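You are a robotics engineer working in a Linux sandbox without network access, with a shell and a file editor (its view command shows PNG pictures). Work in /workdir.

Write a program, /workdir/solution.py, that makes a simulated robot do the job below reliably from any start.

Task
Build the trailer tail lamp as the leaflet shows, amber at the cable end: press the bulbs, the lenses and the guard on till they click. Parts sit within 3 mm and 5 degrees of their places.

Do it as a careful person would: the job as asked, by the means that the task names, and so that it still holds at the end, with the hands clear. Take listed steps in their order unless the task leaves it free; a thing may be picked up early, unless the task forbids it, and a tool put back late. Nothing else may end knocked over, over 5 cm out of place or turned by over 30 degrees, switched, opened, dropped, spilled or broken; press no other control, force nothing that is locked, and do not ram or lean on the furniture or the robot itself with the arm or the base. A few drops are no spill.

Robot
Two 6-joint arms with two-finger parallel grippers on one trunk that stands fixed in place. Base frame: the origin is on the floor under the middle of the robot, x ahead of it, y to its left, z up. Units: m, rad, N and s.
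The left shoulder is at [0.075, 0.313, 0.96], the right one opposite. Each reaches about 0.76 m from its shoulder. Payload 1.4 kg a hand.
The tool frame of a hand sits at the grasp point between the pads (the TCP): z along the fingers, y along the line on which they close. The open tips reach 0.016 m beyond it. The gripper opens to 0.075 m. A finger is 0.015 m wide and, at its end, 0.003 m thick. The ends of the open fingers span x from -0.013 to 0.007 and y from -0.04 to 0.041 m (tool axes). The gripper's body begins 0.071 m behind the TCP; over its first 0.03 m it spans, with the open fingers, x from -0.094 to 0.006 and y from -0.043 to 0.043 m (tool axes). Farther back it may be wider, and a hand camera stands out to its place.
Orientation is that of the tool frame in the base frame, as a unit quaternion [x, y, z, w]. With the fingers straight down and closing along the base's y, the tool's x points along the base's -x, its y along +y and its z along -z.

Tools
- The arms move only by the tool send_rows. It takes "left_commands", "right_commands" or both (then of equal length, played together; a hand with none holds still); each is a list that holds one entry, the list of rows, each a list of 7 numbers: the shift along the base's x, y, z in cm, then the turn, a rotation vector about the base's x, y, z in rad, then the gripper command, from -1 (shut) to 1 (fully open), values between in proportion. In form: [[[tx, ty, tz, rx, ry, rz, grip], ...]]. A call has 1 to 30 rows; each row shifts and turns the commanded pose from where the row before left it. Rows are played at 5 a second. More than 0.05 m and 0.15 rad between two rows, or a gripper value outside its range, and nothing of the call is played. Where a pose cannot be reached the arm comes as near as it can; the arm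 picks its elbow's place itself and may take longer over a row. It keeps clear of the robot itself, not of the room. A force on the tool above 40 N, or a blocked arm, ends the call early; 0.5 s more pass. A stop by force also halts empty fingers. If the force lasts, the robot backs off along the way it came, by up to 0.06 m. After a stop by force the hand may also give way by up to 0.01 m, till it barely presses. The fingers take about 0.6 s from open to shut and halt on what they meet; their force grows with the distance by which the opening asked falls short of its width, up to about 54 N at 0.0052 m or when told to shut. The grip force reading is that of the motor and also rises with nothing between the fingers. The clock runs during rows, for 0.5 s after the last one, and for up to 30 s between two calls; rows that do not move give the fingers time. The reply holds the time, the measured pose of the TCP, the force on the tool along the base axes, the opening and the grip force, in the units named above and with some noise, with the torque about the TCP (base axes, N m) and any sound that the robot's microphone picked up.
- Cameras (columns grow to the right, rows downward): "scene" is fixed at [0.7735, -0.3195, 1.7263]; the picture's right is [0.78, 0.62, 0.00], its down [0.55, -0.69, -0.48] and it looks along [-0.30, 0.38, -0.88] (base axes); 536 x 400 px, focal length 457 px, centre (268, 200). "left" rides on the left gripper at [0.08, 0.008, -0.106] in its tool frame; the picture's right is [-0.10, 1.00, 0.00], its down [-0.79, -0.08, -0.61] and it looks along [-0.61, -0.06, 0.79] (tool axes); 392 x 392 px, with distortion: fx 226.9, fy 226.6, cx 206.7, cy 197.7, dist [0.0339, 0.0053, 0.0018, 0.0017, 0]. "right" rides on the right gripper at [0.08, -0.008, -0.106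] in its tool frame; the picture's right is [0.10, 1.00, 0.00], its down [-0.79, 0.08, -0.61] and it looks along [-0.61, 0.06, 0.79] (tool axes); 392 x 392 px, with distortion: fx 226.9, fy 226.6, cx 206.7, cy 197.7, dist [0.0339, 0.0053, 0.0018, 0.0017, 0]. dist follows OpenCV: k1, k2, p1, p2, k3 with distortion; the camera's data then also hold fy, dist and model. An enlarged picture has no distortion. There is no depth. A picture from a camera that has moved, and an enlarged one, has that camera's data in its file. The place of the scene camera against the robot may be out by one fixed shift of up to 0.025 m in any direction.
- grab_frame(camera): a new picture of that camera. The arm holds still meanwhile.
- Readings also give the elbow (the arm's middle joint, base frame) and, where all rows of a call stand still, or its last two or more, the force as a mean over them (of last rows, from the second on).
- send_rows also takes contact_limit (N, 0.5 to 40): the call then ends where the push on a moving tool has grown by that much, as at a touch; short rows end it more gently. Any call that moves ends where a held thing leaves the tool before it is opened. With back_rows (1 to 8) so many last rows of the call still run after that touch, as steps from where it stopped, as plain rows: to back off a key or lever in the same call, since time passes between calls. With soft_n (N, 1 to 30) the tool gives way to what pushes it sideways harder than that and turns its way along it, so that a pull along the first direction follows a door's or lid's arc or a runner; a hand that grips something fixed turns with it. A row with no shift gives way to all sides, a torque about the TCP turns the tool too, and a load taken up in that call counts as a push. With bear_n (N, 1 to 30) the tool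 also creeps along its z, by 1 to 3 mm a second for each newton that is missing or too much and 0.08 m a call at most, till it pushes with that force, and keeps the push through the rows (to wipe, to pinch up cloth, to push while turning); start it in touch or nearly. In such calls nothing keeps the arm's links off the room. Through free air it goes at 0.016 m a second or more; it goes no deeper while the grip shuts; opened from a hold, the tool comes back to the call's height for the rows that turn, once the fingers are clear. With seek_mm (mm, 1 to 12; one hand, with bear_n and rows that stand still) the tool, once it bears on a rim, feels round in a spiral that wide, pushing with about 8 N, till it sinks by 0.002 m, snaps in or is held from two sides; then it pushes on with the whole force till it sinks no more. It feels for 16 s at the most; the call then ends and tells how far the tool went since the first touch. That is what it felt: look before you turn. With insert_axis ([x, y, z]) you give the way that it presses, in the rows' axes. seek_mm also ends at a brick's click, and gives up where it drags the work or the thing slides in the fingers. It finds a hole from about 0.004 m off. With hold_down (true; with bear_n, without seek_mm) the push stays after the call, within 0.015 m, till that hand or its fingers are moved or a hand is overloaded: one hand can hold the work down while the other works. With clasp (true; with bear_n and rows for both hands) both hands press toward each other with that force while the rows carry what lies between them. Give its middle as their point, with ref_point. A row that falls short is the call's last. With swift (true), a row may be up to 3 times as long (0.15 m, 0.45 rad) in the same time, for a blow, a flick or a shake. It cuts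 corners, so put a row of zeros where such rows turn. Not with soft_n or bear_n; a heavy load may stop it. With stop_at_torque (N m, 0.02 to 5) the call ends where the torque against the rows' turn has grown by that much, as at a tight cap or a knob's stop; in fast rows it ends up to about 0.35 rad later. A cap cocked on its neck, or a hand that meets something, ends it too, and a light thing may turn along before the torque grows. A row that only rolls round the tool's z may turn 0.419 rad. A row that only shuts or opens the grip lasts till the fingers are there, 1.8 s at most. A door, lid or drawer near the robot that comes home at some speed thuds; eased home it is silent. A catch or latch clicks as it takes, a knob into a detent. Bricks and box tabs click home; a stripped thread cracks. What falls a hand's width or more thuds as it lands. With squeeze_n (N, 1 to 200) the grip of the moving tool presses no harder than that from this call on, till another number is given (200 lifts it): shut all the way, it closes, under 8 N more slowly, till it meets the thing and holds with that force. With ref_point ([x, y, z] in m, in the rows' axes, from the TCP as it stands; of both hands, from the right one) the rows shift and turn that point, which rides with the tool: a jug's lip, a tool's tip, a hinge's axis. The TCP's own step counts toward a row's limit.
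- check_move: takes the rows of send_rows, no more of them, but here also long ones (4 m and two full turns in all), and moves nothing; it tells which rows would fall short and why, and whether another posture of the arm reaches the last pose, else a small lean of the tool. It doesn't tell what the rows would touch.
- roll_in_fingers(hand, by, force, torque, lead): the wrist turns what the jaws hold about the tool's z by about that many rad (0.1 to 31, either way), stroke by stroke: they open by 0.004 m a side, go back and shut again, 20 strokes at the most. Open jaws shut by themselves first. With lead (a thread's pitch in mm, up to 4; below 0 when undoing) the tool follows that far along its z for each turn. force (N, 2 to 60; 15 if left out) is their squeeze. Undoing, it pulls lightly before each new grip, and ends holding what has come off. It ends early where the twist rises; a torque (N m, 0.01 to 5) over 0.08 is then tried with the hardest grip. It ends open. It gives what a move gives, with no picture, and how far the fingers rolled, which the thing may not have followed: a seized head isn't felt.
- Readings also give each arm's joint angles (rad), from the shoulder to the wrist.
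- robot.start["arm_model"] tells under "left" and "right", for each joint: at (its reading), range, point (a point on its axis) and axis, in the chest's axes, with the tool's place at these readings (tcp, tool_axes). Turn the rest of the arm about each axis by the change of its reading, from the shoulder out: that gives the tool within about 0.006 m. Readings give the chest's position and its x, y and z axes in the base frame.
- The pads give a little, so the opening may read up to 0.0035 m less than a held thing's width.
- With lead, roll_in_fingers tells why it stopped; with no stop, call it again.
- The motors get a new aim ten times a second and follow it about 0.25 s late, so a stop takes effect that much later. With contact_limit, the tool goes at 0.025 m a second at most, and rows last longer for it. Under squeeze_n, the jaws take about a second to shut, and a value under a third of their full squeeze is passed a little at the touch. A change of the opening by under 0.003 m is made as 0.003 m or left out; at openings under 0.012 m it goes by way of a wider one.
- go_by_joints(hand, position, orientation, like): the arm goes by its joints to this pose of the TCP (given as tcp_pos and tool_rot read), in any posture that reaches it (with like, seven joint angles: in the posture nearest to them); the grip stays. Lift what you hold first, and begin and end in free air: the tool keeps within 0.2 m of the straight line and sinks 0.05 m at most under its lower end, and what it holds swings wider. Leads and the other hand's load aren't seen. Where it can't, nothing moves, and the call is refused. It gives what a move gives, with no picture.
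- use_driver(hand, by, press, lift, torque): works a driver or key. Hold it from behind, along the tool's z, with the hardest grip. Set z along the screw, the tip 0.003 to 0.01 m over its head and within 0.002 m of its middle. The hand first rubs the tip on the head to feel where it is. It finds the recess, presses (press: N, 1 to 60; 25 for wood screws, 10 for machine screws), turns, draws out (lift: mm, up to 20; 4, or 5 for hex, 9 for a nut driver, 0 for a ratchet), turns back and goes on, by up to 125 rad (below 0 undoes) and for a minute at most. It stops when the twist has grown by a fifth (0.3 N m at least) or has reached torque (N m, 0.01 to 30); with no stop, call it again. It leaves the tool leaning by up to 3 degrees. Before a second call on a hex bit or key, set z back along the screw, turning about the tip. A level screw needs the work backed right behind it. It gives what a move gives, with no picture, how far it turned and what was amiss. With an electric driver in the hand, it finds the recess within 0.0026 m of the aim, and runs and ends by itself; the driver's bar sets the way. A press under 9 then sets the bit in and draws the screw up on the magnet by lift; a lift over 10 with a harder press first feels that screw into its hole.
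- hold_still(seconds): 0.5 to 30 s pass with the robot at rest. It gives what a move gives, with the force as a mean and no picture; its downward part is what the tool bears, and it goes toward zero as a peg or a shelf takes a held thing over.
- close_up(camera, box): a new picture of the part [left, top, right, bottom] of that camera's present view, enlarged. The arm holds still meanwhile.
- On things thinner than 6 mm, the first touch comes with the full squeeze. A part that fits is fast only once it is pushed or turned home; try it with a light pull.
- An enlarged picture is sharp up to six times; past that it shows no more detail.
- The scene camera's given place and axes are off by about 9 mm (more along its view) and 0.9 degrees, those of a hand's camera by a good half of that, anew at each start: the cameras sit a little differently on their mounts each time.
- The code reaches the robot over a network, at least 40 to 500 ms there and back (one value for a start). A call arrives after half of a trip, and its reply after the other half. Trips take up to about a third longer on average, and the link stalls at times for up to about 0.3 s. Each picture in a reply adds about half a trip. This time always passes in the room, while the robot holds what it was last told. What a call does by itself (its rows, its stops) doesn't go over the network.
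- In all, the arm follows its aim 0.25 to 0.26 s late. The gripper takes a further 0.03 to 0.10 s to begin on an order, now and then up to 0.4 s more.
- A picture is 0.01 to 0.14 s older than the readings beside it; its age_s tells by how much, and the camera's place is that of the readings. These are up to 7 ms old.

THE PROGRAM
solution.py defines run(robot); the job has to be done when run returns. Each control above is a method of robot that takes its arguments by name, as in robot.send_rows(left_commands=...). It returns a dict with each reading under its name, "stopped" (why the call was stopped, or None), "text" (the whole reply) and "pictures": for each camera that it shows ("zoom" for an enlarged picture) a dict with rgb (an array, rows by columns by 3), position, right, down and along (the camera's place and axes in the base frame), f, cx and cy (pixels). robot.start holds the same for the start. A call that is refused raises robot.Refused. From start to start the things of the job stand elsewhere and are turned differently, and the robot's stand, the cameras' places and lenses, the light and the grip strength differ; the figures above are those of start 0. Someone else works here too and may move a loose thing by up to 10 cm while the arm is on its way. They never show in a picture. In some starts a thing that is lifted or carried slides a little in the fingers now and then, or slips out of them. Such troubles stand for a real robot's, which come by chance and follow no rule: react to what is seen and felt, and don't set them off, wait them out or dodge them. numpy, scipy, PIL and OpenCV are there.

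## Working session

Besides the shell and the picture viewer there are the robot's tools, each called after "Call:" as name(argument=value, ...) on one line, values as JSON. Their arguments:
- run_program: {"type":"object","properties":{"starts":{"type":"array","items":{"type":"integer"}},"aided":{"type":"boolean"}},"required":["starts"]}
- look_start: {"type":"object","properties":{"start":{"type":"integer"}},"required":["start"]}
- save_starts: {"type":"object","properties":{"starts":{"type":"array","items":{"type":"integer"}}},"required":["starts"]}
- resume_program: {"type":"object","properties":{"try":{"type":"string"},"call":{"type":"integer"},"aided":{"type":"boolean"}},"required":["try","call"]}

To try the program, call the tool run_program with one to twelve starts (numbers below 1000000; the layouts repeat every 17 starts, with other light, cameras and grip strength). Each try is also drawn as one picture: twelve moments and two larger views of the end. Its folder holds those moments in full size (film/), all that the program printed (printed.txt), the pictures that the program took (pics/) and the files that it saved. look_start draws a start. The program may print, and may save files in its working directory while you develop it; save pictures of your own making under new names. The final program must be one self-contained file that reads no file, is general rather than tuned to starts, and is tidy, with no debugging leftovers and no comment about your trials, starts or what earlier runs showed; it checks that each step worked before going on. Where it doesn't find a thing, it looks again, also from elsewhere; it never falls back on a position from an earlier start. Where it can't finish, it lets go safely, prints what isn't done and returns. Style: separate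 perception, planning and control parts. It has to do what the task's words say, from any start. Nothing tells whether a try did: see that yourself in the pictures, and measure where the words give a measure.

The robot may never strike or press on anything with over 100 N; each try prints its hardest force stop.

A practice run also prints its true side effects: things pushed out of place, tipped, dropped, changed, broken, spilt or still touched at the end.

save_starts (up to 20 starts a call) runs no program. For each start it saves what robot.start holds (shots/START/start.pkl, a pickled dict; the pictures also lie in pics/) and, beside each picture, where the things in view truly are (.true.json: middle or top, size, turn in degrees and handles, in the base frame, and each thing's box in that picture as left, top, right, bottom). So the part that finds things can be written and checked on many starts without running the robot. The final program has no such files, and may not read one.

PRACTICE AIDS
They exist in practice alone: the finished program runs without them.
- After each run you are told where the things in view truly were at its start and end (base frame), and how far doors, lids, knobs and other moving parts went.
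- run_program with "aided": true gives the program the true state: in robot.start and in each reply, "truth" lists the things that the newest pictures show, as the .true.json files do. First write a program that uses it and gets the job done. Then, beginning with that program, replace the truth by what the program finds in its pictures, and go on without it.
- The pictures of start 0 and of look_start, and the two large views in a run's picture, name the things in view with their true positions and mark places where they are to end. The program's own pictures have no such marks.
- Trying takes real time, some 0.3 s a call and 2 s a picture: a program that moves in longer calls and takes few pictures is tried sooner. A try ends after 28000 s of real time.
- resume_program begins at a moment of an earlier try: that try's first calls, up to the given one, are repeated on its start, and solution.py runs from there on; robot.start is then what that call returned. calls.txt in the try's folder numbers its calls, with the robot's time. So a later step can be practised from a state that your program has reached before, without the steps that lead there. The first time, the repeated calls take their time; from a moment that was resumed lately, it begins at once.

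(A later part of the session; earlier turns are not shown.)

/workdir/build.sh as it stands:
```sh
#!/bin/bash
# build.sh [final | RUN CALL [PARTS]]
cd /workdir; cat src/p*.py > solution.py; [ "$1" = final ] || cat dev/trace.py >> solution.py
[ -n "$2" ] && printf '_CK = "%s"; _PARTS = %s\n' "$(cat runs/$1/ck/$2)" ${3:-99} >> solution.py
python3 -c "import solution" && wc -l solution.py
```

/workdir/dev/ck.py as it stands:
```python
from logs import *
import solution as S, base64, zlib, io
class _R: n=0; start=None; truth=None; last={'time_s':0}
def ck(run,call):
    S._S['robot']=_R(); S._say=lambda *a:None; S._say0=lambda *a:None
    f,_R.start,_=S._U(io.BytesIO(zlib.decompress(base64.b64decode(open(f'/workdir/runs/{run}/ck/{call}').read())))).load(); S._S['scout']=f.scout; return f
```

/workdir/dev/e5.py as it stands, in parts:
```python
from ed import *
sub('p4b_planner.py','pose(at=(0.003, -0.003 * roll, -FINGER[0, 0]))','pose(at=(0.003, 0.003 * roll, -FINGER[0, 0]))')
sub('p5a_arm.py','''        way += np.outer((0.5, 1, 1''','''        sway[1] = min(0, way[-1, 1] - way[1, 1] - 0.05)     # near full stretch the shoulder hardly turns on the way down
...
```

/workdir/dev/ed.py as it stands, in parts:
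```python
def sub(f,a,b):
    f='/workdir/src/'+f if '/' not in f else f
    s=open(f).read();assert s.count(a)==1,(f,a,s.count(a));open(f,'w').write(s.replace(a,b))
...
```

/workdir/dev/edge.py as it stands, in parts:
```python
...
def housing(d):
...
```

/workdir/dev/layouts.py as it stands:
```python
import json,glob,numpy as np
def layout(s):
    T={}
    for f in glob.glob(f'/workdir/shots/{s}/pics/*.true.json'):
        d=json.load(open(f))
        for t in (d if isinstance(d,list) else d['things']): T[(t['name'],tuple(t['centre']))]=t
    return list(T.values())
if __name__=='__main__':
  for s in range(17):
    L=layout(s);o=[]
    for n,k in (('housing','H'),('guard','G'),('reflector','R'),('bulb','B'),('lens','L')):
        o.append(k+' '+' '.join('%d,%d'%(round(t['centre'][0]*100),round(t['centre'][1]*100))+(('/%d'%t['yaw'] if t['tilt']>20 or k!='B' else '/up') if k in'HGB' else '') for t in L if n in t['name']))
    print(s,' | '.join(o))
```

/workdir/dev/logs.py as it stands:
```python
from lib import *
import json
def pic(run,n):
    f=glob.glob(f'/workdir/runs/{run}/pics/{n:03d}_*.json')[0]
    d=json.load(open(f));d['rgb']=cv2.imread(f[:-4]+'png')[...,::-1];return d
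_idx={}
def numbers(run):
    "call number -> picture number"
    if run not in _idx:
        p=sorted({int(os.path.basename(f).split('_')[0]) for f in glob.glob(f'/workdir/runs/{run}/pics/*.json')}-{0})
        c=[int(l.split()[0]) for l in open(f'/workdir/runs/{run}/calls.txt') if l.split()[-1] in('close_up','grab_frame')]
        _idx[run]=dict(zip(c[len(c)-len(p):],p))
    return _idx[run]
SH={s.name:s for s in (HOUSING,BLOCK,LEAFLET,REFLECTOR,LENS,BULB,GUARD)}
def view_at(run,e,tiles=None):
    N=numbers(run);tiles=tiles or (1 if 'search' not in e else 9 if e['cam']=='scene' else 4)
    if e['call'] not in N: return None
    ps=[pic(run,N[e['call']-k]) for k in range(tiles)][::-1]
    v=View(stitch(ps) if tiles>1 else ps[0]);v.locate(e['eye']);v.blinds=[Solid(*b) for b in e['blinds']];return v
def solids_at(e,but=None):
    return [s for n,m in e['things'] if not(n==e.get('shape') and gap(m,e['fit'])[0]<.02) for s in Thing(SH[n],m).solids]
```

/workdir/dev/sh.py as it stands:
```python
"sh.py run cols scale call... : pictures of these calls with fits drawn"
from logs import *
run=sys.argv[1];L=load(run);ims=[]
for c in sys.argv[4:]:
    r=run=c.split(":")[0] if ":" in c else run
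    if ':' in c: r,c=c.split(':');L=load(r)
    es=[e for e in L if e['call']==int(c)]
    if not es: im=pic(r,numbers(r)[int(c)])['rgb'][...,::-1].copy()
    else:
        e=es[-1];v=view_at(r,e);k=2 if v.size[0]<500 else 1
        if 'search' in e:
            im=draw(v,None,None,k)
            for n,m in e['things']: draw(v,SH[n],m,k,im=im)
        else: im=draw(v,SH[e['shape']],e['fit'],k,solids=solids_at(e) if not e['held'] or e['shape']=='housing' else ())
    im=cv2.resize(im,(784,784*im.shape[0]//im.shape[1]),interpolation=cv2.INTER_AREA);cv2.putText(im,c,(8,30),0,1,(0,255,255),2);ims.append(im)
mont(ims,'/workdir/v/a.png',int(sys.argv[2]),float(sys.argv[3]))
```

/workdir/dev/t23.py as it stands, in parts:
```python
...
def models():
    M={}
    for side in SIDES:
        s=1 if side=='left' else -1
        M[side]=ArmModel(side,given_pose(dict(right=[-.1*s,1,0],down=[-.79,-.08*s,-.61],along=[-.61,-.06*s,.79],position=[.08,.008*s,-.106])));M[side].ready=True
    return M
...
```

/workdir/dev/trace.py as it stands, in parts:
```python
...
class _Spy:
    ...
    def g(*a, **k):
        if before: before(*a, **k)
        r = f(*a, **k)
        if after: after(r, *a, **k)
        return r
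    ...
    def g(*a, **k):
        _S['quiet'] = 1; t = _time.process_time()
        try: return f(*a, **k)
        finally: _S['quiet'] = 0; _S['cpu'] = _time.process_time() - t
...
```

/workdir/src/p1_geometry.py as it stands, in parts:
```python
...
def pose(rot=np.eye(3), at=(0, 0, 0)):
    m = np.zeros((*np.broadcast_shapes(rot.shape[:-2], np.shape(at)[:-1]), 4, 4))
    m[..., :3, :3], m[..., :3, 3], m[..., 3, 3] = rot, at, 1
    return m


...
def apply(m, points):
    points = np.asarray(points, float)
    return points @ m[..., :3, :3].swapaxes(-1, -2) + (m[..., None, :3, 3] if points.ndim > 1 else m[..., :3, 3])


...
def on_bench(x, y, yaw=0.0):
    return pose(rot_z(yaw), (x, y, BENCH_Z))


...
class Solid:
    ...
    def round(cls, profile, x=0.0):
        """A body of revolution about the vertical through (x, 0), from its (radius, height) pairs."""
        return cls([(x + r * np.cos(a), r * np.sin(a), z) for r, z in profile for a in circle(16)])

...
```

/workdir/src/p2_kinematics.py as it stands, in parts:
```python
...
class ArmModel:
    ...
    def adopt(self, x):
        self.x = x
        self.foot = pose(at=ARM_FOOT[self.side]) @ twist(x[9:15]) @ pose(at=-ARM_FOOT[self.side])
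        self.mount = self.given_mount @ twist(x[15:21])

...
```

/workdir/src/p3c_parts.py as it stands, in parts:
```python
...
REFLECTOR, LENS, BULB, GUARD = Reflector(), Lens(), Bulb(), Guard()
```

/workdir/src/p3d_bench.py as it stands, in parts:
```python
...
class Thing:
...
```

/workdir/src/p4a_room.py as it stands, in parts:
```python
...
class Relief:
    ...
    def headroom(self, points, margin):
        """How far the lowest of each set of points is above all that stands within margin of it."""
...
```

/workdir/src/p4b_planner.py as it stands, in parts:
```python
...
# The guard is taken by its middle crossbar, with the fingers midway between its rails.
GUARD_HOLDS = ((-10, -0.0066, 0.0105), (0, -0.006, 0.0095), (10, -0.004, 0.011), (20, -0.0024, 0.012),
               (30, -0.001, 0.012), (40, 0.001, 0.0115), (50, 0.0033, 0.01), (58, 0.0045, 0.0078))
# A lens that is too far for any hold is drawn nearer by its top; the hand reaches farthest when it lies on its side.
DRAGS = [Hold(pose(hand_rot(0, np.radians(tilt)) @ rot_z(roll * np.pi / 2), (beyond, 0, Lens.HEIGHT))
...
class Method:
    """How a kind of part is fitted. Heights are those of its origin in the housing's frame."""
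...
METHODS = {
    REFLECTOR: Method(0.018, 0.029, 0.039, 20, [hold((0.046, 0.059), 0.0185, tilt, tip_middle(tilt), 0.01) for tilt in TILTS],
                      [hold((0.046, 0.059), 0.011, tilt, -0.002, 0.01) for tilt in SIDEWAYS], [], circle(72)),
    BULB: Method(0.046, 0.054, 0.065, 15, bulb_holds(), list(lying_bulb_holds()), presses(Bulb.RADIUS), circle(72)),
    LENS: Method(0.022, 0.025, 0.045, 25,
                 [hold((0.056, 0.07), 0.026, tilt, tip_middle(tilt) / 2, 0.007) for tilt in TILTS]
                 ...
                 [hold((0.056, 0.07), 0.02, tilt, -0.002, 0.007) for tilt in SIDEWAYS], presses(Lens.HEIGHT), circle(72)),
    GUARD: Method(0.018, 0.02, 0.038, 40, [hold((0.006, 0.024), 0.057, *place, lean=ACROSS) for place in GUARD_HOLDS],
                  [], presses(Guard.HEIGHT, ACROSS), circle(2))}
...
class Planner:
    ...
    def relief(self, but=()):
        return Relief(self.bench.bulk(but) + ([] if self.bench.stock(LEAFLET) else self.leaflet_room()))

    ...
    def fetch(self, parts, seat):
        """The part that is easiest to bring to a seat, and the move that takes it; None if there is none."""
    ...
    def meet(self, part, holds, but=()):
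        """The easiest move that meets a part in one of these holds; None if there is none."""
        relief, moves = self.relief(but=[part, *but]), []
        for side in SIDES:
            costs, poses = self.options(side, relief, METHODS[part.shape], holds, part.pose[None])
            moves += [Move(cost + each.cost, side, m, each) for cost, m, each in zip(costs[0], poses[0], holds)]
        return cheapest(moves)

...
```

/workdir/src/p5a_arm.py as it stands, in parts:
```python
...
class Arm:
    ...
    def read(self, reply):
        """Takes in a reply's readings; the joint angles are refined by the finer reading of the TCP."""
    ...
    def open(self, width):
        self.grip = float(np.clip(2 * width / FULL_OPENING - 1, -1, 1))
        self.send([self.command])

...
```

```bash
cd /workdir && cat src/p3b_shapes.py | sed -n 95,162p; cat dev/trace.py; cat dev/sum.sh dev/tr.sh
```

```text
        labels = [oblong((x - 0.022, x + 0.022), (-0.043, -0.034), 0.0201, (10, 4), -1) for x in self.WELLS]
        plate = oblong((-0.16, 0.16), (-0.047, 0.047), 0.016, (40, 10), 1)
        towards = unit(eye - plate[:, :3])
        side_on = (towards * plate[:, 6:9]).sum(1)
        plate[side_on > 0, 2] = 0.003
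        plate = plate[(side_on > -0.9 * towards[:, 2]) & (side_on < 0)]
        top = oblong((-0.156, 0.156), (-0.043, 0.043), self.FLOOR, (30, 8), 1)
        towards = unit(eye - top[:, :3])
        top = top[(towards * top[:, 6:9]).sum(1) < -1.1 * towards[:, 2]]
        low = unhidden(np.concatenate(labels + [plate, top]), self.solids[2:], eye)
        sockets = [np.r_[ring(0.011, self.SOCKET_TOP, 24, -1, x), ring(0.0078, 0.0313, 16, 1, x)] for x in self.WELLS]
        rims = [np.r_[facing(ring(0.0322, self.RIM, 28, -1, x), eye, -0.1), facing(ring(0.0287, self.RIM, 28, 1, x), eye, -0.1)]
                for x in self.WELLS]
        return np.concatenate([low] + rims + sockets)


class Block(Shape):
    """The cork block for the bulbs. Its origin is on the bench under its middle; x runs along it."""
    name, middle, size = "block", (0, 0, 0.018), 0.13
    HOLES = (-0.084, -0.028, 0.028, 0.084)
    HOLE_FLOOR, TOP = 0.005, 0.018
    yaws, guesses = circle(90)[:45], 12
    solids = [Solid.box((-0.106, 0.106), (-0.022, 0.022), (0, TOP)),
              Solid.box((-0.126, 0.126), (-0.011, 0.011), (0, 0.003)),
              Solid.box((-0.121, 0.121), (-0.005, 0.005), (0, 0.006))]
    plans = [Plan((0.135, 0.032), TOP, 0.003,
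                  [((-0.126, 0.126), (-0.011, 0.011), METAL), ((-0.106, 0.106), (-0.022, 0.022), (0.04, 0, -0.06))]
                  + [((x - 0.007, x + 0.007), (-0.007, 0.007), (0, 0.08, -0.3)) for x in HOLES])]

    def outline(self, eye):
        tabs = unhidden(oblong((-0.126, 0.126), (-0.011, 0.011), 0.002, (56, 5)), self.solids[:1], eye)
        return np.concatenate([oblong((-0.106, 0.106), (-0.022, 0.022), self.TOP, (24, 6)), tabs[np.abs(tabs[:, 0]) > 0.106]]
                              + [ring(0.0076, self.TOP, 16, 0, x) for x in self.HOLES])


class Leaflet(Shape):
    """Its origin is the middle of its face's lower edge; y runs to its back."""
    name, middle, size = "leaflet", (0, 0, 0), 0.3
    FACE = [(-0.21, 0, 0.002), (0.21, 0, 0.002), (0.21, 0.153, 0.265), (-0.21, 0.153, 0.265)]
    contrast, yaws, guesses, least_quality = 0.03, circle(90), 3, 0.7
    solids = [Solid(FACE + [(-0.21, 0.193, 0), (0.21, 0.193, 0)])]
    plans = [Plan((0.24, 0.035), 0.0, 0.005, [((-0.21, 0.21), (0, 0.035), PAPER)])]

    def outline(self, eye):
        return np.concatenate([line(self.FACE[k - 1], self.FACE[k], n) for k, n in enumerate((20, 40, 20))])


# Sections of a finger in the tool frame: z, the x of its back edge, and its thickness.
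FINGER = np.array([(0.016, -0.013, 0.003), (0, -0.0215, 0.006), (-0.02, -0.037, 0.01), (-0.041, -0.054, 0.02),
                   (-0.054, -0.096, 0.029), (-0.07, -0.096, 0.029)])
FINGER_FRONT = 0.007
PALM = Solid.box((-0.098, 0.007), (-0.047, 0.047), (-0.105, -0.064))
TRUNK = [Solid.box((-0.08, 0.16), (-0.44, 0.44), (0.8, 0.85)), Solid.box((-0.08, 0.01), (-0.035, 0.035), (0.85, 1.6)),
         *(Solid.box((x - 0.04, x + 0.04), (y - 0.04, y + 0.04), (0.85, 1.0)) for x, y, _ in ARM_FOOT.values())]


def hand_solids(width, margin=0.0015):
    """The gripper's body and its fingers, in the tool frame."""
    return [PALM] + [Solid([(x, side * (width / 2 + y), z + margin) for z, back, thick in FINGER[pair]
                            for x in (back, FINGER_FRONT + margin) for y in (-margin, thick + margin)])
                     for side in (-1, 1) for pair in ([0, 2], [2, 3], [3, 4, 5])]


def arm_solids(model, q):
    """An arm's links and its hand, roughly."""
    joints, _, tcp = skeleton(model.side, q)
    ends = apply(model.foot, np.r_[joints[1:5], apply(tcp, [(-0.03, 0, -0.06), (0.06, 0, -0.11), (0, 0, -0.02)])])
    return [Solid(np.r_[a + 0.05 * CORNERS, b + 0.05 * CORNERS]) for a, b in zip(ends, ends[1:])]


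# ---------------------------------------------------------------- development tracing
import pickle as _pickle, time as _time
np.set_printoptions(precision=3, suppress=True, linewidth=200)
_LOG = []; _S = {}; _T0 = _time.time()
class _Budget(Exception): pass
def _mm(v): return np.round(np.asarray(v, float) * 1000, 1)
def _say(*a):
    open('trace.txt', 'a').write('%4d ' % _S['robot'].n + ' '.join(map(str, a)) + '\n')
class _Spy:
    def __init__(s, r): s.r = r; s.start = r.start; s.Refused = r.Refused; s.n = 0; s.truth = r.start.get('truth'); s.last = r.start
    def __getattr__(s, name):
        f = getattr(s.r, name)
        def call(**kw):
            if s.n > 1800 or _time.time() - _T0 > 9000: raise _Budget()
            r = f(**kw); s.n += 1; s.last = r if 'time_s' in r else s.last
            if 'truth' in r: s.truth = r['truth']
            odd = [l[:260] for l in r['text'].splitlines() if not l.startswith(('left_', 'right_', 'chest', 'time_s', 'truth', 'stops so far', 'right joints allow', 'left joints allow')) and l.strip()]
            if odd and (name == 'send_rows' or 'heard' in r): _say('      TEXT', odd[:4])
            return r
        return call
def _wrap(cls, name, before=None, after=None):
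    f = getattr(cls, name)
    def g(*a, **k):
        if before: before(*a, **k)
        r = f(*a, **k)
        if after: after(r, *a, **k)
        return r
    setattr(cls, name, g)
def _desc(mv):
    return mv and '%s cost %.1f tilt %d az %d at %s w %.0f' % (mv.side, mv.cost, np.degrees(np.arcsin(-mv.tcp[2, 0])), np.degrees(heading(-mv.tcp[:3, 0])), _mm(mv.part[:3, 3]).round(), mv.hold.width * 1000)
def _things(b): return ' '.join('%s%s%.2f(%d,%d)' % (t.shape.name[:3], t.colour[:1], t.quality, *(t.pose[:2, 3] * 1000)) for t in b.loose)
_best_fit = best_fit
def best_fit(view, shape, starts, reach, spread, solids=(), finest=0.001, favour=0.0, jaws=None):
    fit = _best_fit(view, shape, starts, reach, spread, solids, finest, favour, jaws)
    if not view.arm and not _S.get('quiet'):
        _say('    scene guard %.2f' % fit.support, _mm(fit.pose[:3, 3] - starts[1][:3, 3]))
        _LOG.append(dict(call=_S['robot'].n, cam='scene', eye=view.pose, shape='guard', starts=starts, fit=fit.pose, support=fit.support, blinds=[], held=False, things=[(t.shape.name, t.pose) for t in _S['scout'].bench.things()], robot=[(s.points, s.planes) for s in _S['scout'].robot_solids()]))
    elif not _S.get('quiet'):
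        m = starts[len(starts) // 2]
        _say('    fit', shape.name, 'sup %.2f q %.2f' % (fit.support, fit.quality), _mm(fit.pose[:3, 3] - m[:3, 3]), _mm(rot_log(fit.pose[:3, :3] @ m[:3, :3].T)).round(), 'creep %.1f' % (1000 * gap(view.given, forward(view.arm.side, _S['scout'].arms[view.arm.side].q) @ view.arm.given_mount)[0]))
        _LOG.append(dict(call=_S['robot'].n, cam=view.arm.side, eye=view.pose, q=view.q, shape=shape.name, starts=starts, reach=reach, spread=spread, finest=finest, favour=favour, fit=fit.pose, support=fit.support, quality=fit.quality,
                         blinds=[(s.points, s.planes) for s in view.blinds], things=[(t.shape.name, t.pose) for t in _S['scout'].bench.things()], truth=_S['robot'].truth,
                         held=_S['scout'].arms[view.arm.side].load is not None, tcp=_S['scout'].arms[view.arm.side].tcp))
    return fit
def _quiet(f):
    def g(*a, **k):
        _S['quiet'] = 1; t = _time.process_time()
        try: return f(*a, **k)
        finally: _S['quiet'] = 0; _S['cpu'] = _time.process_time() - t
    return g
_find_housing = _quiet(find_housing); Bench.search = _quiet(Bench.search)
def find_housing(view, *a):
    fit = _find_housing(view, *a)
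    _say('  find_housing', fit and ('%.2f' % fit.quality, _mm(fit.pose[:3, 3]), round(np.degrees(heading(fit.pose[:3, 0])), 1)), 'cpu %.0f' % _S['cpu'])
    return fit
def _searched(r, b, view, centre, radius, solids):
    _say('  search', _mm(centre).round(), _things(b), '| miss', [a.name + c for a, c in b.missing()], 'cpu %.0f' % _S['cpu'])
    _LOG.append(dict(call=_S['robot'].n, search=centre, cam=view.arm.side if view.arm else 'scene', eye=view.pose, blinds=[(s.points, s.planes) for s in view.blinds], things=[(t.shape.name, t.pose) for t in b.things()], truth=_S['robot'].truth))
_wrap(Bench, 'search', after=_searched)
_wrap(Scout, 'calibrate', lambda s, a: _say('CALIBRATE', a.side), lambda r, s, a: _say('  model', a.model.agreeing(), len(a.model.sightings), _mm(a.model.x).round()))
_wrap(Scout, 'look_in_hand', after=lambda r, s, a: _say('    in hand', _mm(untwist(inverse(a.load.hold.tcp) @ a.load.tcp))))
_wrap(Fitter, 'fit', lambda s, shape, c, x: _say('=== FIT', shape.name, c, x, 't=%d' % _S['robot'].last['time_s']))
_wrap(Fitter, 'recover', lambda s, e: _say('!!! SETBACK', e))
_wrap(Bench, 'lose', lambda s, p, refuted=False: _say('!!! LOST', p.shape.name, _mm(p.pose[:3, 3])))
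_wrap(Fitter, 'take_back', lambda s: _say('!!! TAKE BACK'))
_wrap(Fitter, 'inspect', after=lambda r, s, seat: _say('  inspect', r))
_wrap(Planner, 'fetch', after=lambda r, *a: _say(' FETCH', r and _desc(r[1])))
_wrap(Planner, 'drag', after=lambda r, *a: _say(' DRAG', r and (_desc(r[1]), _mm(r[2]))))
_wrap(Planner, 'clear_away', after=lambda r, *a: _say(' CLEAR', r and (r[0].shape.name, _desc(r[1]))))
_wrap(Planner, 'put', after=lambda r, *a: _say(' PUT', _desc(r)))
_wrap(Planner, 'lay_down', after=lambda r, *a: _say(' LAY', _desc(r)))
_wrap(Planner, 'set_aside', after=lambda r, *a: _say(' ASIDE', _desc(r)))
_wrap(Planner, 'press', after=lambda r, *a: _say(' PRESS', _desc(r)))
_wrap(Arm, 'shut', after=lambda r, a, s: _say('    shut', _mm(a.width)))
def _missed(r, a, tcp, points): _S.setdefault('miss', []).append('%.1f/%.1f' % (r[0] * 1000, r[1] * 1000) + ('(%.0f,%.0f,%.0fN)' % tuple(a.force) if np.linalg.norm(a.force) > 6 else ''))
_wrap(Arm, 'miss', after=_missed)
_say0 = _say
def _say(*a):
    if _S.get('miss'): _say0('    miss', *_S.pop('miss'))
    _say0(*a)
_wrap(Arm, 'lower', lambda *a: _S.setdefault('miss', []).append('v'))
_wrap(Arm, 'settle', after=lambda *a: _S['miss'].append('|'))
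_wrap(Scout, '__init__', after=lambda r, s, robot: _S.update(scout=s))
_read = Arm.read
def _rd(a, r):
    _read(a, r)
    if _S.get('pushing'): _S['pushing'][1].append('%s(%.0f,%.0f,%.0f)' % (','.join('%.1f' % v for v in _mm(apply(a.tcp, _S['pushing'][0][1]) - apply(*_S['pushing'][0]))), *a.force))
Arm.read = _rd
_wrap(Arm, 'push', lambda a, tcp, p: _S.update(pushing=((tcp, p), [])), lambda r, *a: _say('    push', *_S.pop('pushing')[1]))
import os as _os, io as _io, base64 as _b64, zlib as _zlib
_NAMED = {k: v for k, v in globals().items() if isinstance(v, Shape) or isinstance(v, type) and v.__module__ == Shape.__module__}
class _P(_pickle.Pickler):
    def persistent_id(s, o): return 'robot' if o is _S['robot'] else next((k for k, v in _NAMED.items() if v is o), None)
class _U(_pickle.Unpickler):
    def persistent_load(s, k): return _S['robot'] if k == 'robot' else _NAMED[k]
def _checkpoint(fitter, *a):
    _os.makedirs('ck', exist_ok=True); f = _io.BytesIO(); r = _S['robot']
    start = dict(r.start, pictures={k: dict(p, rgb=0 * p['rgb']) for k, p in r.start['pictures'].items()})
    _P(f).dump((fitter, start, r.n)); open('ck/%d' % r.n, 'wb').write(_b64.b64encode(_zlib.compress(f.getvalue())))
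for _n in ('fetch', 'deliver', 'press', 'inspect', 'take_back'): _wrap(Fitter, _n, _checkpoint)
_CK = None
def _resume(robot):
    fitter, robot.start, robot.n = _U(_io.BytesIO(_zlib.decompress(_b64.b64decode(_CK)))).load(); _S['scout'] = fitter.scout
    for k, v in vars(Fitter(fitter.scout)).items(): vars(fitter).setdefault(k, v)
    vars(fitter.scout).setdefault('overlooked', None)
    vars(fitter.scout).setdefault('scene_pose', _SCENE if '_SCENE' in globals() else None)
    to_do = [(shape, colour, x) for shape, parts in STEPS for colour, x in parts][len(fitter.bench.fitted) - (fitter.placed is not None):][:_PARTS]
    while to_do and fitter.fit(*to_do[0]): to_do.pop(0)
    persist(fitter.finish); print('left', len(to_do))
_run = run
def run(robot):
    _S['robot'] = _Spy(robot)
    try: (_resume if _CK else _run)(_S['robot'])
    except _Budget: print('BUDGET')
    finally:
        _say('END t=%d cpu=%d' % (_S['robot'].last['time_s'], _time.process_time())); _pickle.dump(_LOG, open('log.pkl', 'wb'))
#!/bin/bash
# sum.sh RUNNUMBER : one line per start
for d in /workdir/runs/$1_start*; do echo "${d##*_start} snaps $(grep -c 'heard: snap' $d/trace.txt) $(grep TEXT $d/trace.txt | grep -v "\['heard: snap'\]" | sed 's/  */ /g' | cut -c1-90 | tr '\n' ';') | $(grep -E '!!!' $d/trace.txt | sed 's/!!! //; s/SETBACK the//; s/  */ /g; s/\[.*//' | cut -c1-40 | tr '\n' ';')"; done
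#!/bin/bash
# tr.sh run from to : compact trace
awk -v a=${2:-0} -v b=${3:-99999} '$1>=a && $1<=b' /workdir/runs/$1/trace.txt | sed -E 's/ +/ /g; s/np.float64//; s/array//; s/ creep [0-9.]+//; s/\[ /[/g; s/\. / /g; s/\.\]/]/g; s/(search \[[^]]*\]).*\| miss/\1 miss/' | grep -v "TEXT ..stops so far[^,]*, the hardest at [0-9]* N..$" | uniq | cut -c1-${W:-170}
```

```bash
cd /workdir/dev && sed -n 1,60p ../src/p3b_shapes.py && cat > t60.py <<'E'
from ck import *
from layouts import layout
import itertools
f=ck('034_start64',611)
P=f.planner;b=f.bench
for m in P.models.values(): m.adopt(0*m.x)
P.failures=[]
rng=np.random.default_rng(0)
meth=S.METHODS[S.GUARD]
# use end states of finished runs for housing, block and leaflet
best={}
for d in sorted(glob.glob('/workdir/runs/03[0-4]_start*')):
    s=int(d.split('start')[1])%17
    cks=sorted(int(os.path.basename(x)) for x in glob.glob(d+'/ck/*'))
    if cks and '=== FIT guard' in open(d+'/trace.txt').read():
        n=[int(l.split()[0]) for l in open(d+'/trace.txt') if '=== FIT guard' in l][0]
        if n in cks: best[s]=(os.path.basename(d),n)
print(best)
for s,(run,n) in sorted(best.items()):
    try: g=ck(run,n)
    except Exception as e: print(s,e);continue
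    b,P=g.bench,g.planner;P.failures=[]
    for m in P.models.values(): m.adopt(0*m.x)
    b.loose=[t for t in b.loose if t.shape is not S.GUARD]
    t=[t for t in layout(s) if 'guard' in t['name']][0]
    rel=P.relief();seat=b.housing.pose@S.pose(at=(0,0,meth.release));res=[]
    while len(res)<40:
        d=rng.uniform(-.1,.1,2)
        if not .03<np.linalg.norm(d)<.1: continue
        m=S.on_bench(*(t['centre'][:2]+d),np.radians(t['yaw'])+rng.uniform(-.3,.3))
        pts=np.concatenate([S.apply(m,x.points) for x in S.GUARD.bulk])
        if rel.headroom(pts,.004)<-.001: continue
        part=S.Thing(S.GUARD,m);b.loose.append(part)
        c=P.fetch([part],seat);take=P.meet(part,meth.holds)
        res.append((c[1].cost if c else np.inf, take is not None, m[0,3],m[1,3]));b.loose.remove(part)
    r=np.array(res)
    print(s,'no plan',np.isinf(r[:,0]).sum(),'of them takeable',(np.isinf(r[:,0])&(r[:,1]>0)).sum(),'cost>2',(r[:,0]>2).sum(),(r[np.isinf(r[:,0])][:6,1:]*100).round().astype(int).tolist())
E
OMP_NUM_THREADS=1 python3 t60.py
```

```text
# ======================================================================================================
# Perception, 2: the shapes of the parts and of the hand
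# ======================================================================================================

# Colours, as their differences in redness, blueness and brightness from the bench.
METAL, PAPER, BLACK, ORANGE = (-0.1, 0.17, 0.0), (-0.08, 0.13, 0.05), (-0.1, 0.17, -0.25), (0.4, -0.3, -0.15)


@functools.lru_cache(maxsize=1)
def grain(size):
    """Faint noise, which keeps a blank part of a picture from matching anything."""
    return np.random.default_rng(0).normal(0, 0.02, size).astype(np.float32)


class Plan:
    """A coarse picture of a shape from above, painted from boxes: (x range, y range, colour)."""

    def __init__(self, half_size, height, step, boxes):
        self.height, self.step = height, step
        xs, ys = (np.arange(-round(half / step), round(half / step) + 1) * step for half in half_size)
        self.image = np.zeros((len(ys), len(xs), 3), np.float32)
        for box_x, box_y, colour in boxes:
            cover_x, cover_y = (np.clip(np.minimum(v - low, high - v) / step + 0.5, 0, 1)
                                for v, (low, high) in ((xs, box_x), (ys, box_y)))
            self.image += np.outer(cover_y, cover_x)[..., None] * (colour - self.image)
        self.image = cv2.GaussianBlur(self.image, (0, 0), 1.0)

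    @classmethod
    def spot(cls, radius, height, colour):
        side = (-0.85 * radius, 0.85 * radius)
        return cls((1.9 * radius, 1.9 * radius), height, radius / 5, [(side, side, colour)])

    def match(self, flat):
        return cv2.matchTemplate(flat + grain(flat.shape), self.image, cv2.TM_CCOEFF_NORMED)


class Rim:
    """A plan that is only a round edge, of any colour."""

    def __init__(self, radius, height):
        self.height, self.step = height, radius / 16
        y, x = np.mgrid[-20:21, -20:21]
        band, direction = np.exp(-0.5 * ((np.hypot(x, y) - 16) / 1.5) ** 2), np.arctan2(y, x)
        self.image = np.float32(np.dstack([np.cos(2 * direction) * band, np.sin(2 * direction) * band]) / band.sum())

    def match(self, flat):
        return cv2.matchTemplate(np.dstack(edge_maps(flat, 0.015)[2:]), self.image, cv2.TM_CCORR)


class Shape:
    """What a kind of thing looks like; outline(eye) gives its edges as seen from a place in its own frame."""
    map = "colour"          # the picture's map in which they are sought
    contrast = 0.02         # the step in that map which counts as a clear edge
    yaws = (0.0,)           # the turns at which its plans are tried
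    guesses = 16            # how many of their best matches are followed up
    height_doubt = 0.003    # how far a fit may move it up or down
    rests = (pose(),)       # the poses in which it is laid out on the bench
    falls = ()              # the ways in which it may lie after a fall, each a stack of poses
    feet = ((0, 0, 0),)     # the points that go first into its seat
{1: ('034_start69', 693), 4: ('034_start72', 639), 10: ('034_start61', 569), 11: ('033_start62', 585), 14: ('034_start65', 757), 15: ('034_start66', 696), 16: ('032_start50', 735), 2: ('034_start70', 808), 7: ('033_start58', 623), 12: ('034_start63', 661), 0: ('034_start68', 718), 3: ('034_start71', 646), 5: ('034_start73', 691), 6: ('033_start57', 600), 8: ('033_start59', 669), 13: ('034_start64', 611)}
0 no plan 16 of them takeable 5 cost>2 17 [[0, 62, 23], [0, 63, 18], [0, 63, 20], [0, 63, 21], [0, 60, 20], [0, 63, 17]]
1 no plan 0 of them takeable 0 cost>2 0 []
2 no plan 28 of them takeable 21 cost>2 31 [[0, 59, 11], [100, 50, 17], [100, 58, 11], [100, 50, 18], [100, 52, 12], [100, 51, 18]]
3 no plan 3 of them takeable 3 cost>2 4 [[100, 61, -45], [100, 61, -41], [100, 61, -41]]
4 no plan 0 of them takeable 0 cost>2 0 []
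5 no plan 13 of them takeable 13 cost>2 17 [[100, 63, -24], [100, 62, -23], [100, 63, -15], [100, 62, -24], [100, 62, -24], [100, 63, -26]]
6 no plan 3 of them takeable 3 cost>2 4 [[100, 63, -31], [100, 63, -32], [100, 63, -23]]
7 no plan 0 of them takeable 0 cost>2 0 []
8 no plan 0 of them takeable 0 cost>2 0 []
10 no plan 0 of them takeable 0 cost>2 0 []
11 no plan 0 of them takeable 0 cost>2 0 []
12 no plan 4 of them takeable 4 cost>2 5 [[100, 57, 11], [100, 58, 11], [100, 55, 8], [100, 55, 9]]
13 no plan 28 of them takeable 25 cost>2 31 [[100, 60, -17], [100, 64, -6], [100, 66, -13], [100, 64, -6], [100, 63, -20], [100, 66, -15]]
14 no plan 6 of them takeable 4 cost>2 7 [[0, 62, 13], [100, 60, 16], [100, 61, 14], [100, 56, 12], [100, 59, 11], [0, 59, 10]]
15 no plan 4 of them takeable 4 cost>2 5 [[100, 58, 11], [100, 59, 10], [100, 57, 11], [100, 59, 10]]
16 no plan 3 of them takeable 3 cost>2 4 [[100, 55, 6], [100, 56, 6], [100, 57, 10]]
```

```bash
cd /workdir/dev && cat ed.py && python3 - <<'E'
from ed import *
sub('p4b_planner.py','''GUARD_HOLDS = ((-10, -0.0066, 0.0105), (0, -0.006, 0.0095), (10, -0.004, 0.011), (20, -0.0024, 0.012),
               (30, -0.001, 0.012), (40, 0.001, 0.0115), (50, 0.0033, 0.01), (58, 0.0045, 0.0078))''',
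'''GUARD_HOLDS = ((-10, -0.0066, 0.0105), (0, -0.006, 0.0095), (10, -0.004, 0.011), (20, -0.0024, 0.012),
               (30, -0.001, 0.012), (35, 0, 0.0118), (40, 0.001, 0.0115), (45, 0.0021, 0.0108), (50, 0.0033, 0.01),
               (54, 0.0039, 0.009), (58, 0.0045, 0.0078))''')
sub('p4b_planner.py','GUARD: Method(0.018, 0.02, 0.038,','GUARD: Method(0.018, 0.021, 0.038,')
E
cd .. && ./build.sh && cd dev && OMP_NUM_THREADS=1 python3 t60.py | tail -16
```

```text
def sub(f,a,b):
    f='/workdir/src/'+f if '/' not in f else f
    s=open(f).read();assert s.count(a)==1,(f,a,s.count(a));open(f,'w').write(s.replace(a,b))
def between(f,a,b,new):
    "replace from the start of a up to (not including) b"
    f='/workdir/src/'+f if '/' not in f else f
    s=open(f).read();assert s.count(a)==1,(f,a,s.count(a));i=s.index(a);j=s.index(b,i) if b else len(s);open(f,'w').write(s[:i]+new+s[j:])
2424 solution.py
0 no plan 10 of them takeable 0 cost>2 12 [[0, 62, 23], [0, 63, 18], [0, 63, 20], [0, 63, 21], [0, 63, 17], [0, 59, 22]]
1 no plan 0 of them takeable 0 cost>2 0 []
2 no plan 3 of them takeable 0 cost>2 10 [[0, 59, 11], [0, 62, 9], [0, 62, 9]]
3 no plan 0 of them takeable 0 cost>2 0 []
4 no plan 0 of them takeable 0 cost>2 0 []
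5 no plan 0 of them takeable 0 cost>2 0 []
6 no plan 0 of them takeable 0 cost>2 0 []
7 no plan 0 of them takeable 0 cost>2 0 []
8 no plan 0 of them takeable 0 cost>2 0 []
10 no plan 0 of them takeable 0 cost>2 0 []
11 no plan 0 of them takeable 0 cost>2 0 []
12 no plan 0 of them takeable 0 cost>2 0 []
13 no plan 1 of them takeable 0 cost>2 3 [[0, 66, -9]]
14 no plan 1 of them takeable 0 cost>2 1 [[0, 59, 10]]
15 no plan 0 of them takeable 0 cost>2 0 []
16 no plan 0 of them takeable 0 cost>2 0 []
```

```bash
cd /workdir/dev && python3 - <<'E'
import glob,re,numpy as np
from layouts import layout
for d in sorted(glob.glob('/workdir/runs/03[0-4]_start*')):
    s=int(d.split('start')[1])%17
    try:T=open(d+'/trace.txt').read()
    except: continue
    if '=== FIT guard' not in T: continue
    a=T.split('=== FIT guard')[1]
    F=re.findall(r'FETCH (\w+) cost (\S+) tilt (\S+) az \S+ at \[ *(\S+)\. +(\S+)\.',a)
    g=[t for t in layout(s) if 'guard' in t['name']][0]['centre']
    if F:
        x,y=float(F[-1][3]),float(F[-1][4]);dd=np.array([x,y])-np.array(g[:2])*1000
        print(d[-11:],s,F[-1][:3],dd.round(),'MOVED' if np.linalg.norm(dd)>25 else '')
E
../dev/tr.sh 033_start57 600 700
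```

```text
030_start35 1 ('right', '0.0', '10') [ 2. -6.] 
030_start38 4 ('right', '0.0', '10') [ 10. -24.] MOVED
030_start44 10 ('right', '0.0', '10') [  5. -17.] 
030_start45 11 ('right', '0.0', '9') [-7. -9.] 
030_start48 14 ('left', '0.1', '20') [-9. 27.] MOVED
030_start49 15 ('left', '0.0', '10') [-78.  89.] MOVED
030_start50 16 ('left', '0.0', '10') [ 3. 15.] 
032_start36 2 ('right', '0.3', '50') [-149.  121.] MOVED
032_start41 7 ('right', '0.0', '9') [ 6. 39.] MOVED
032_start46 12 ('left', '0.0', '9') [ 5. -5.] 
032_start50 16 ('left', '0.0', '10') [ 3. 16.] 
033_start51 0 ('left', '0.0', '10') [ 0. 13.] 
033_start52 1 ('right', '0.0', '10') [25. 11.] MOVED
033_start53 2 ('right', '0.3', '50') [-116.  151.] MOVED
033_start54 3 ('right', '0.0', '10') [-19.  -8.] 
033_start55 4 ('right', '0.0', '10') [ 7. 17.] 
033_start56 5 ('right', '0.0', '20') [  3. -12.] 
033_start57 6 ('right', '0.0', '20') [-15.   2.] 
033_start58 7 ('right', '0.0', '10') [-33.  24.] MOVED
033_start59 8 ('left', '0.0', '9') [ 7. 19.] 
033_start62 11 ('right', '0.0', '10') [  5. -13.] 
034_start61 10 ('right', '0.0', '10') [-16.   0.] 
034_start63 12 ('left', '0.0', '10') [ 21. -38.] MOVED
034_start65 14 ('left', '0.2', '19') [-39.  -8.] MOVED
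034_start66 15 ('left', '0.0', '10') [-164.  203.] MOVED
034_start68 0 ('left', '0.0', '10') [16. -3.] 
034_start69 1 ('right', '0.0', '9') [32. 18.] MOVED
034_start70 2 ('right', '2.8', '49') [-19. -36.] MOVED
034_start71 3 ('right', '0.0', '10') [-13.  11.] 
034_start72 4 ('right', '0.0', '10') [22. 10.] 
034_start73 5 ('right', '0.0', '19') [23. 32.] MOVED
 600 === FIT guard 0.0 t=1360
 600 FETCH right cost 0.0 tilt 20 az 15 at [566 -280 740] w 6
 602 scene guard 0.92 [0.1 -0.2 0 ]
 604 fit guard sup 0.87 q 0.88 [1.1 0 0.1] [-0 -1 -0]
 609 miss 2.4/5.8 1.4/-2.7 1.0/0.3 0.7/-1.6 |
 609 fit guard sup 0.91 q 0.88 [-0.1 0.3 -0.4] [2 -3 1]
 612 miss v 1.3/0.5 1.3/0.5
 612 shut 5.8
 614 fit guard sup 0.92 q 0.89 [-0.1 -0.4 0.6] [-4 -3 1]
 614 in hand [1.8 0.1 0.9 -5.4 9.4 4 ]
 614 PUT right cost 0.0 tilt 20 az 0 at [439 -298 760] w 6
 616 fit housing sup 0.81 q 0.73 [0.7 0.4 -0.5] [1 3 -0]
 617 fit guard sup 0.94 q 0.91 [0 0 -0] [1 -0 -0]
 617 in hand [1.8 0.1 0.9 -5.4 9.4 4 ]
 620 miss 3.0/7.2 1.0/1.5 |
 620 fit guard sup 0.95 q 0.89 [0 0.1 -0.1] [1 0 -1]
 620 in hand [1.8 0.1 0.9 -5.4 9.4 4 ]
 622 miss v 1.0/0.6 1.0/0.6
 622 fit guard sup 0.90 q 0.88 [-0.2 0 0 ] [1 4 -0]
 622 in hand [1.8 0.1 0.9 -5.4 9.4 4 ]
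 625 miss 1.0/0.6 0.7/0.7 0.7/0.7
 625 PRESS right cost 0.1 tilt 8 az 0 at [439 -298 758] w 0
 627 fit housing sup 0.92 q 0.78 [-0.1 -0.1 -1.1] [0 6 -1]
 628 shut 0.0
 638 miss 2.0/3.9 0.5/-0.7 |
 638 TEXT ['heard: snap']
 639 push 0.8,-0.1,1.2(4,0,7) 0.5,0.2,0.4(1,-0,9) 0.3,0.4,0.0(2,0,11) -0.1,0.4,-0.3(2,0,13) -0.9,-0.0,-1.0(-3,-0,14) -0.8,-0.2,-1.5(2,0,18) -0.5,-0.0,-2.6(-2,1,19) 0.5,-0
 642 END t=1457 cpu=67
```

```bash
cd /workdir && ls runs/034_start66 runs/032_start36; grep -n -i "guard\|gua" runs/034_start66/trace.txt | sed -E 's/ +/ /g' | grep -o -E "^[0-9]+: ?[0-9]+|gua[0-9.]+\([-0-9,]+\)|LOST guard.*|scene guard.*|SETBACK.*" | paste -sd' ' | fold -w 200 | head -30; dev/tr.sh 034_start66 696 720
```

```text
runs/032_start36:
calls.txt
ck
film
film.png
log.pkl
pics
printed.txt
solution.py
trace.txt

runs/034_start66:
calls.txt
ck
film
film.png
log.pkl
pics
printed.txt
solution.py
trace.txt
2: 12 gua0.87(530,147) 40: 84 scene guard 0.90 [ 1.2 -5.6 3.9] 57: 99 scene guard 0.92 [ 0.5 -2.9 2.7] 60: 104 scene guard 0.94 [ 0.5 -3.2 2.9] 69: 117 scene guard 0.92 [ 0.6 -3.9 3.1] 85: 136 scene g
uard 0.90 [ 0.5 -2.7 2.5] 94: 149 scene guard 0.94 [ 0.5 -2.2 2.3] 112: 165 scene guard 0.92 [ 0.5 -4.1 3.4] 121: 178 scene guard 0.95 [ 0.6 -4.2 3.4] 148: 211 scene guard 0.95 [ 0.8 -4.8 3.7] 158: 22
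4 scene guard 0.94 [ 0.8 -4.6 3.6] 170: 240 scene guard 0.93 [ 1. -5. 3.6] 197: 270 scene guard 0.95 [ 0.6 -2.6 2.5] 202: 279 scene guard 0.93 [ 0.5 -2.7 2.6] 211: 293 scene guard 0.92 [ 0.4 -2.9 2.6]
 223: 308 scene guard 0.90 [ 0.6 -3.1 2.8] 231: 323 scene guard 0.85 [ 1. -4.2 2.9] 241: 337 scene guard 0.92 [ 0.6 -3.9 3.2] 246: 346 scene guard 0.91 [ 0.6 -3.7 3.2] 255: 359 scene guard 0.93 [-0.1 
0.1 0.8] 269: 373 scene guard 0.94 [ 0.5 -4.6 3.7] 284: 402 scene guard 0.94 [ 0.5 -2.8 2.6] 289: 411 scene guard 0.92 [ 0.6 -3.8 3.3] 292: 415 scene guard 0.93 [ 0.7 -4. 3.4] 301: 428 scene guard 0.9
3 [ 0.6 -3.6 3.1] 314: 444 scene guard 0.93 [ 0.7 -4.1 3.4] 330: 477 scene guard 0.95 [ 1.1 -6.1 4.4] 345: 497 scene guard 0.94 [ 1.1 -5.7 4. ] 353: 516 scene guard 0.61 [-0.1 -4.2 2.3] 354: 527 LOST 
guard [530.4 147.7 740. ] 355: 527 gua0.87(530,147) 365: 541 scene guard 0.95 [ 0.4 -2.9 2.9] 379: 559 scene guard 0.89 [ 0.5 -2.7 2.7] 396: 588 scene guard 0.95 [ 0.3 -4.2 3.6] 410: 610 scene guard 0
.95 [ 0.4 -4. 3.5] 418: 629 scene guard 0.96 [-4. 1.3 2.6] 427: 642 scene guard 0.26 [-16.4 2.2 5.1] 428: 653 LOST guard [530.5 147.3 740. ] 429: 653 430: 659 gua0.85(372,320) 431: 659 SETBACK the gua
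rd has been moved 433: 664 scene guard 0.73 [-0.1 0. 1.8] 445: 680 scene guard 0.76 [ 0.2 -0.7 2.2] 451: 696 453: 699 scene guard 0.74 [-0.2 -0.1 1.7] 454: 701 456: 705 459: 710 463: 714 464: 714 467:
 717 468: 717 471: 719 472: 719 475: 721 476: 721
 696 === FIT guard 0.0 t=1574
 696 FETCH left cost 0.0 tilt 10 az 25 at [373 321 740] w 6
 699 scene guard 0.74 [-0.2 -0.1 1.7]
 701 fit guard sup 0.83 q 0.85 [-0.3 0.2 0.4] [-1 -2 -1]
 705 miss 4.5/5.3 1.0/-0.3 0.7/-0.4 |
 705 fit guard sup 0.87 q 0.85 [0.1 -0 0.2] [3 -6 2]
 708 miss v 0.6/-0.1 0.6/-0.1
 708 shut 5.4
 710 fit guard sup 0.85 q 0.86 [0.3 0.1 -0.1] [1 -3 2]
 710 in hand [1.4 -0 -0.4 -1.5 7.1 3.7]
 710 PUT left cost 0.0 tilt 9 az -126 at [386 112 760] w 6
 713 fit housing sup 0.81 q 0.73 [0.3 -0.5 -0.2] [-4 4 4]
 714 fit guard sup 0.60 q 0.72 [-0.2 -0.2 -2.4] [4 -2 4]
 714 fit guard sup 0.63 q 0.74 [-0.6 -0.3 -2.6] [3 -2 4]
 714 in hand [1.4 -0 -0.4 -1.5 7.1 3.7]
 717 miss 1.5/1.7 0.4/-0.1 |
 717 fit guard sup 0.69 q 0.76 [0.5 0.6 -2.7] [15 -16 5]
 717 fit guard sup 0.67 q 0.75 [1.2 1.2 -2.5] [24 -21 3]
 717 in hand [1.6 0.3 -3 2.9 -14.7 7.9]
 719 miss 0.6/-0.7 |
 719 fit guard sup 0.68 q 0.76 [0.2 0.5 0 ] [5 -5 1]
 719 fit guard sup 0.68 q 0.77 [0.3 0.5 0 ] [6 -6 2]
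 719 in hand [1.6 0.3 -3 2.9 -14.7 7.9]
```

```bash
cd /workdir && dev/tr.sh 034_start66 606 665; grep -n -E "^ *(62[5-9]|63[0-9]|64[0-2]) " runs/034_start66/calls.txt | cut -c1-120; cd dev && python3 sh.py 034_start66 3 1 610 629 642
```

```text
 610 scene guard 0.95 [0.4 -4 3.5]
 611 fit housing sup 0.84 q 0.71 [1.8 -0.1 -0.3] [-3 8 5]
 612 shut 0.0
 622 miss 1.7/4.1 1.3/-1.0 0.4/0.1 |
 622 TEXT ['heard: snap']
 623 push -0.5,0.1,0.3(2,-0,7) -0.6,0.0,-0.1(-1,2,9) -0.5,0.2,-0.5(2,-1,11) -0.4,0.1,-0.7(1,0,14) 0.0,0.6,-1.1(-1,2,15) -1.5,0.1,-2.0(-2,1,16) -0.5,0.7,-0.9(1,0,5)
 624 === FIT lens clear 0.102 t=1406
 624 FETCH right cost 1.7 tilt 50 az 16 at [705 -65 740] w 56
 629 scene guard 0.96 [-4 1.3 2.6]
 631 fit lens sup 0.89 q 0.87 [2.2 -2 2.9] [1 -1 -20]
 635 miss 0.9/9.3 0.6/-3.1(-6,-2,2N) 0.1/-0.4 |
 635 fit lens sup 0.89 q 0.86 [-0.7 -0.3 3.4] [1 -1 -24]
 638 miss v 2.1/-3.2 2.1/-3.2
 638 shut 55.4
 640 fit lens sup 0.95 q 0.86 [0 0 0.6] [7 -26 -1]
 640 in hand [3.9 -0.1 1.3 -11.3 37.6 -10.3]
 640 PUT right cost 0.4 tilt 50 az 108 at [304 173 765] w 56
 642 scene guard 0.26 [-16.4 2.2 5.1]
 653 !!! LOST guard [530.5 147.3 740 ]
 653 search [530 147 797] miss ['guard', 'lensclear'] cpu 2
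 659 search [502 161 760] miss ['lensclear'] cpu 2
 659 !!! SETBACK the guard has been moved
 659 PUT right cost 0.4 tilt 50 az 108 at [304 173 765] w 56
 664 scene guard 0.73 [-0.1 0 1.8]
 665 fit housing sup 0.67 q 0.05 [-1 -1.3 -0.1] [6 13 -10]
625:625 1413.1 s send_rows
626:626 1417.3 s send_rows
627:627 1423.9 s send_rows
628:628 1428.3 s send_rows
629:629 1428.4 s close_up
630:630 1429.2 s send_rows
631:631 1429.3 s close_up
632:632 1432.5 s send_rows
633:633 1435.7 s send_rows
634:634 1438.9 s send_rows
635:635 1439.0 s close_up
636:636 1442.6 s send_rows
637:637 1443.4 s send_rows
638:638 1444.8 s send_rows
639:639 1448.7 s send_rows
640:640 1448.8 s close_up
641:641 1454.7 s send_rows
642:642 1454.8 s close_up
```

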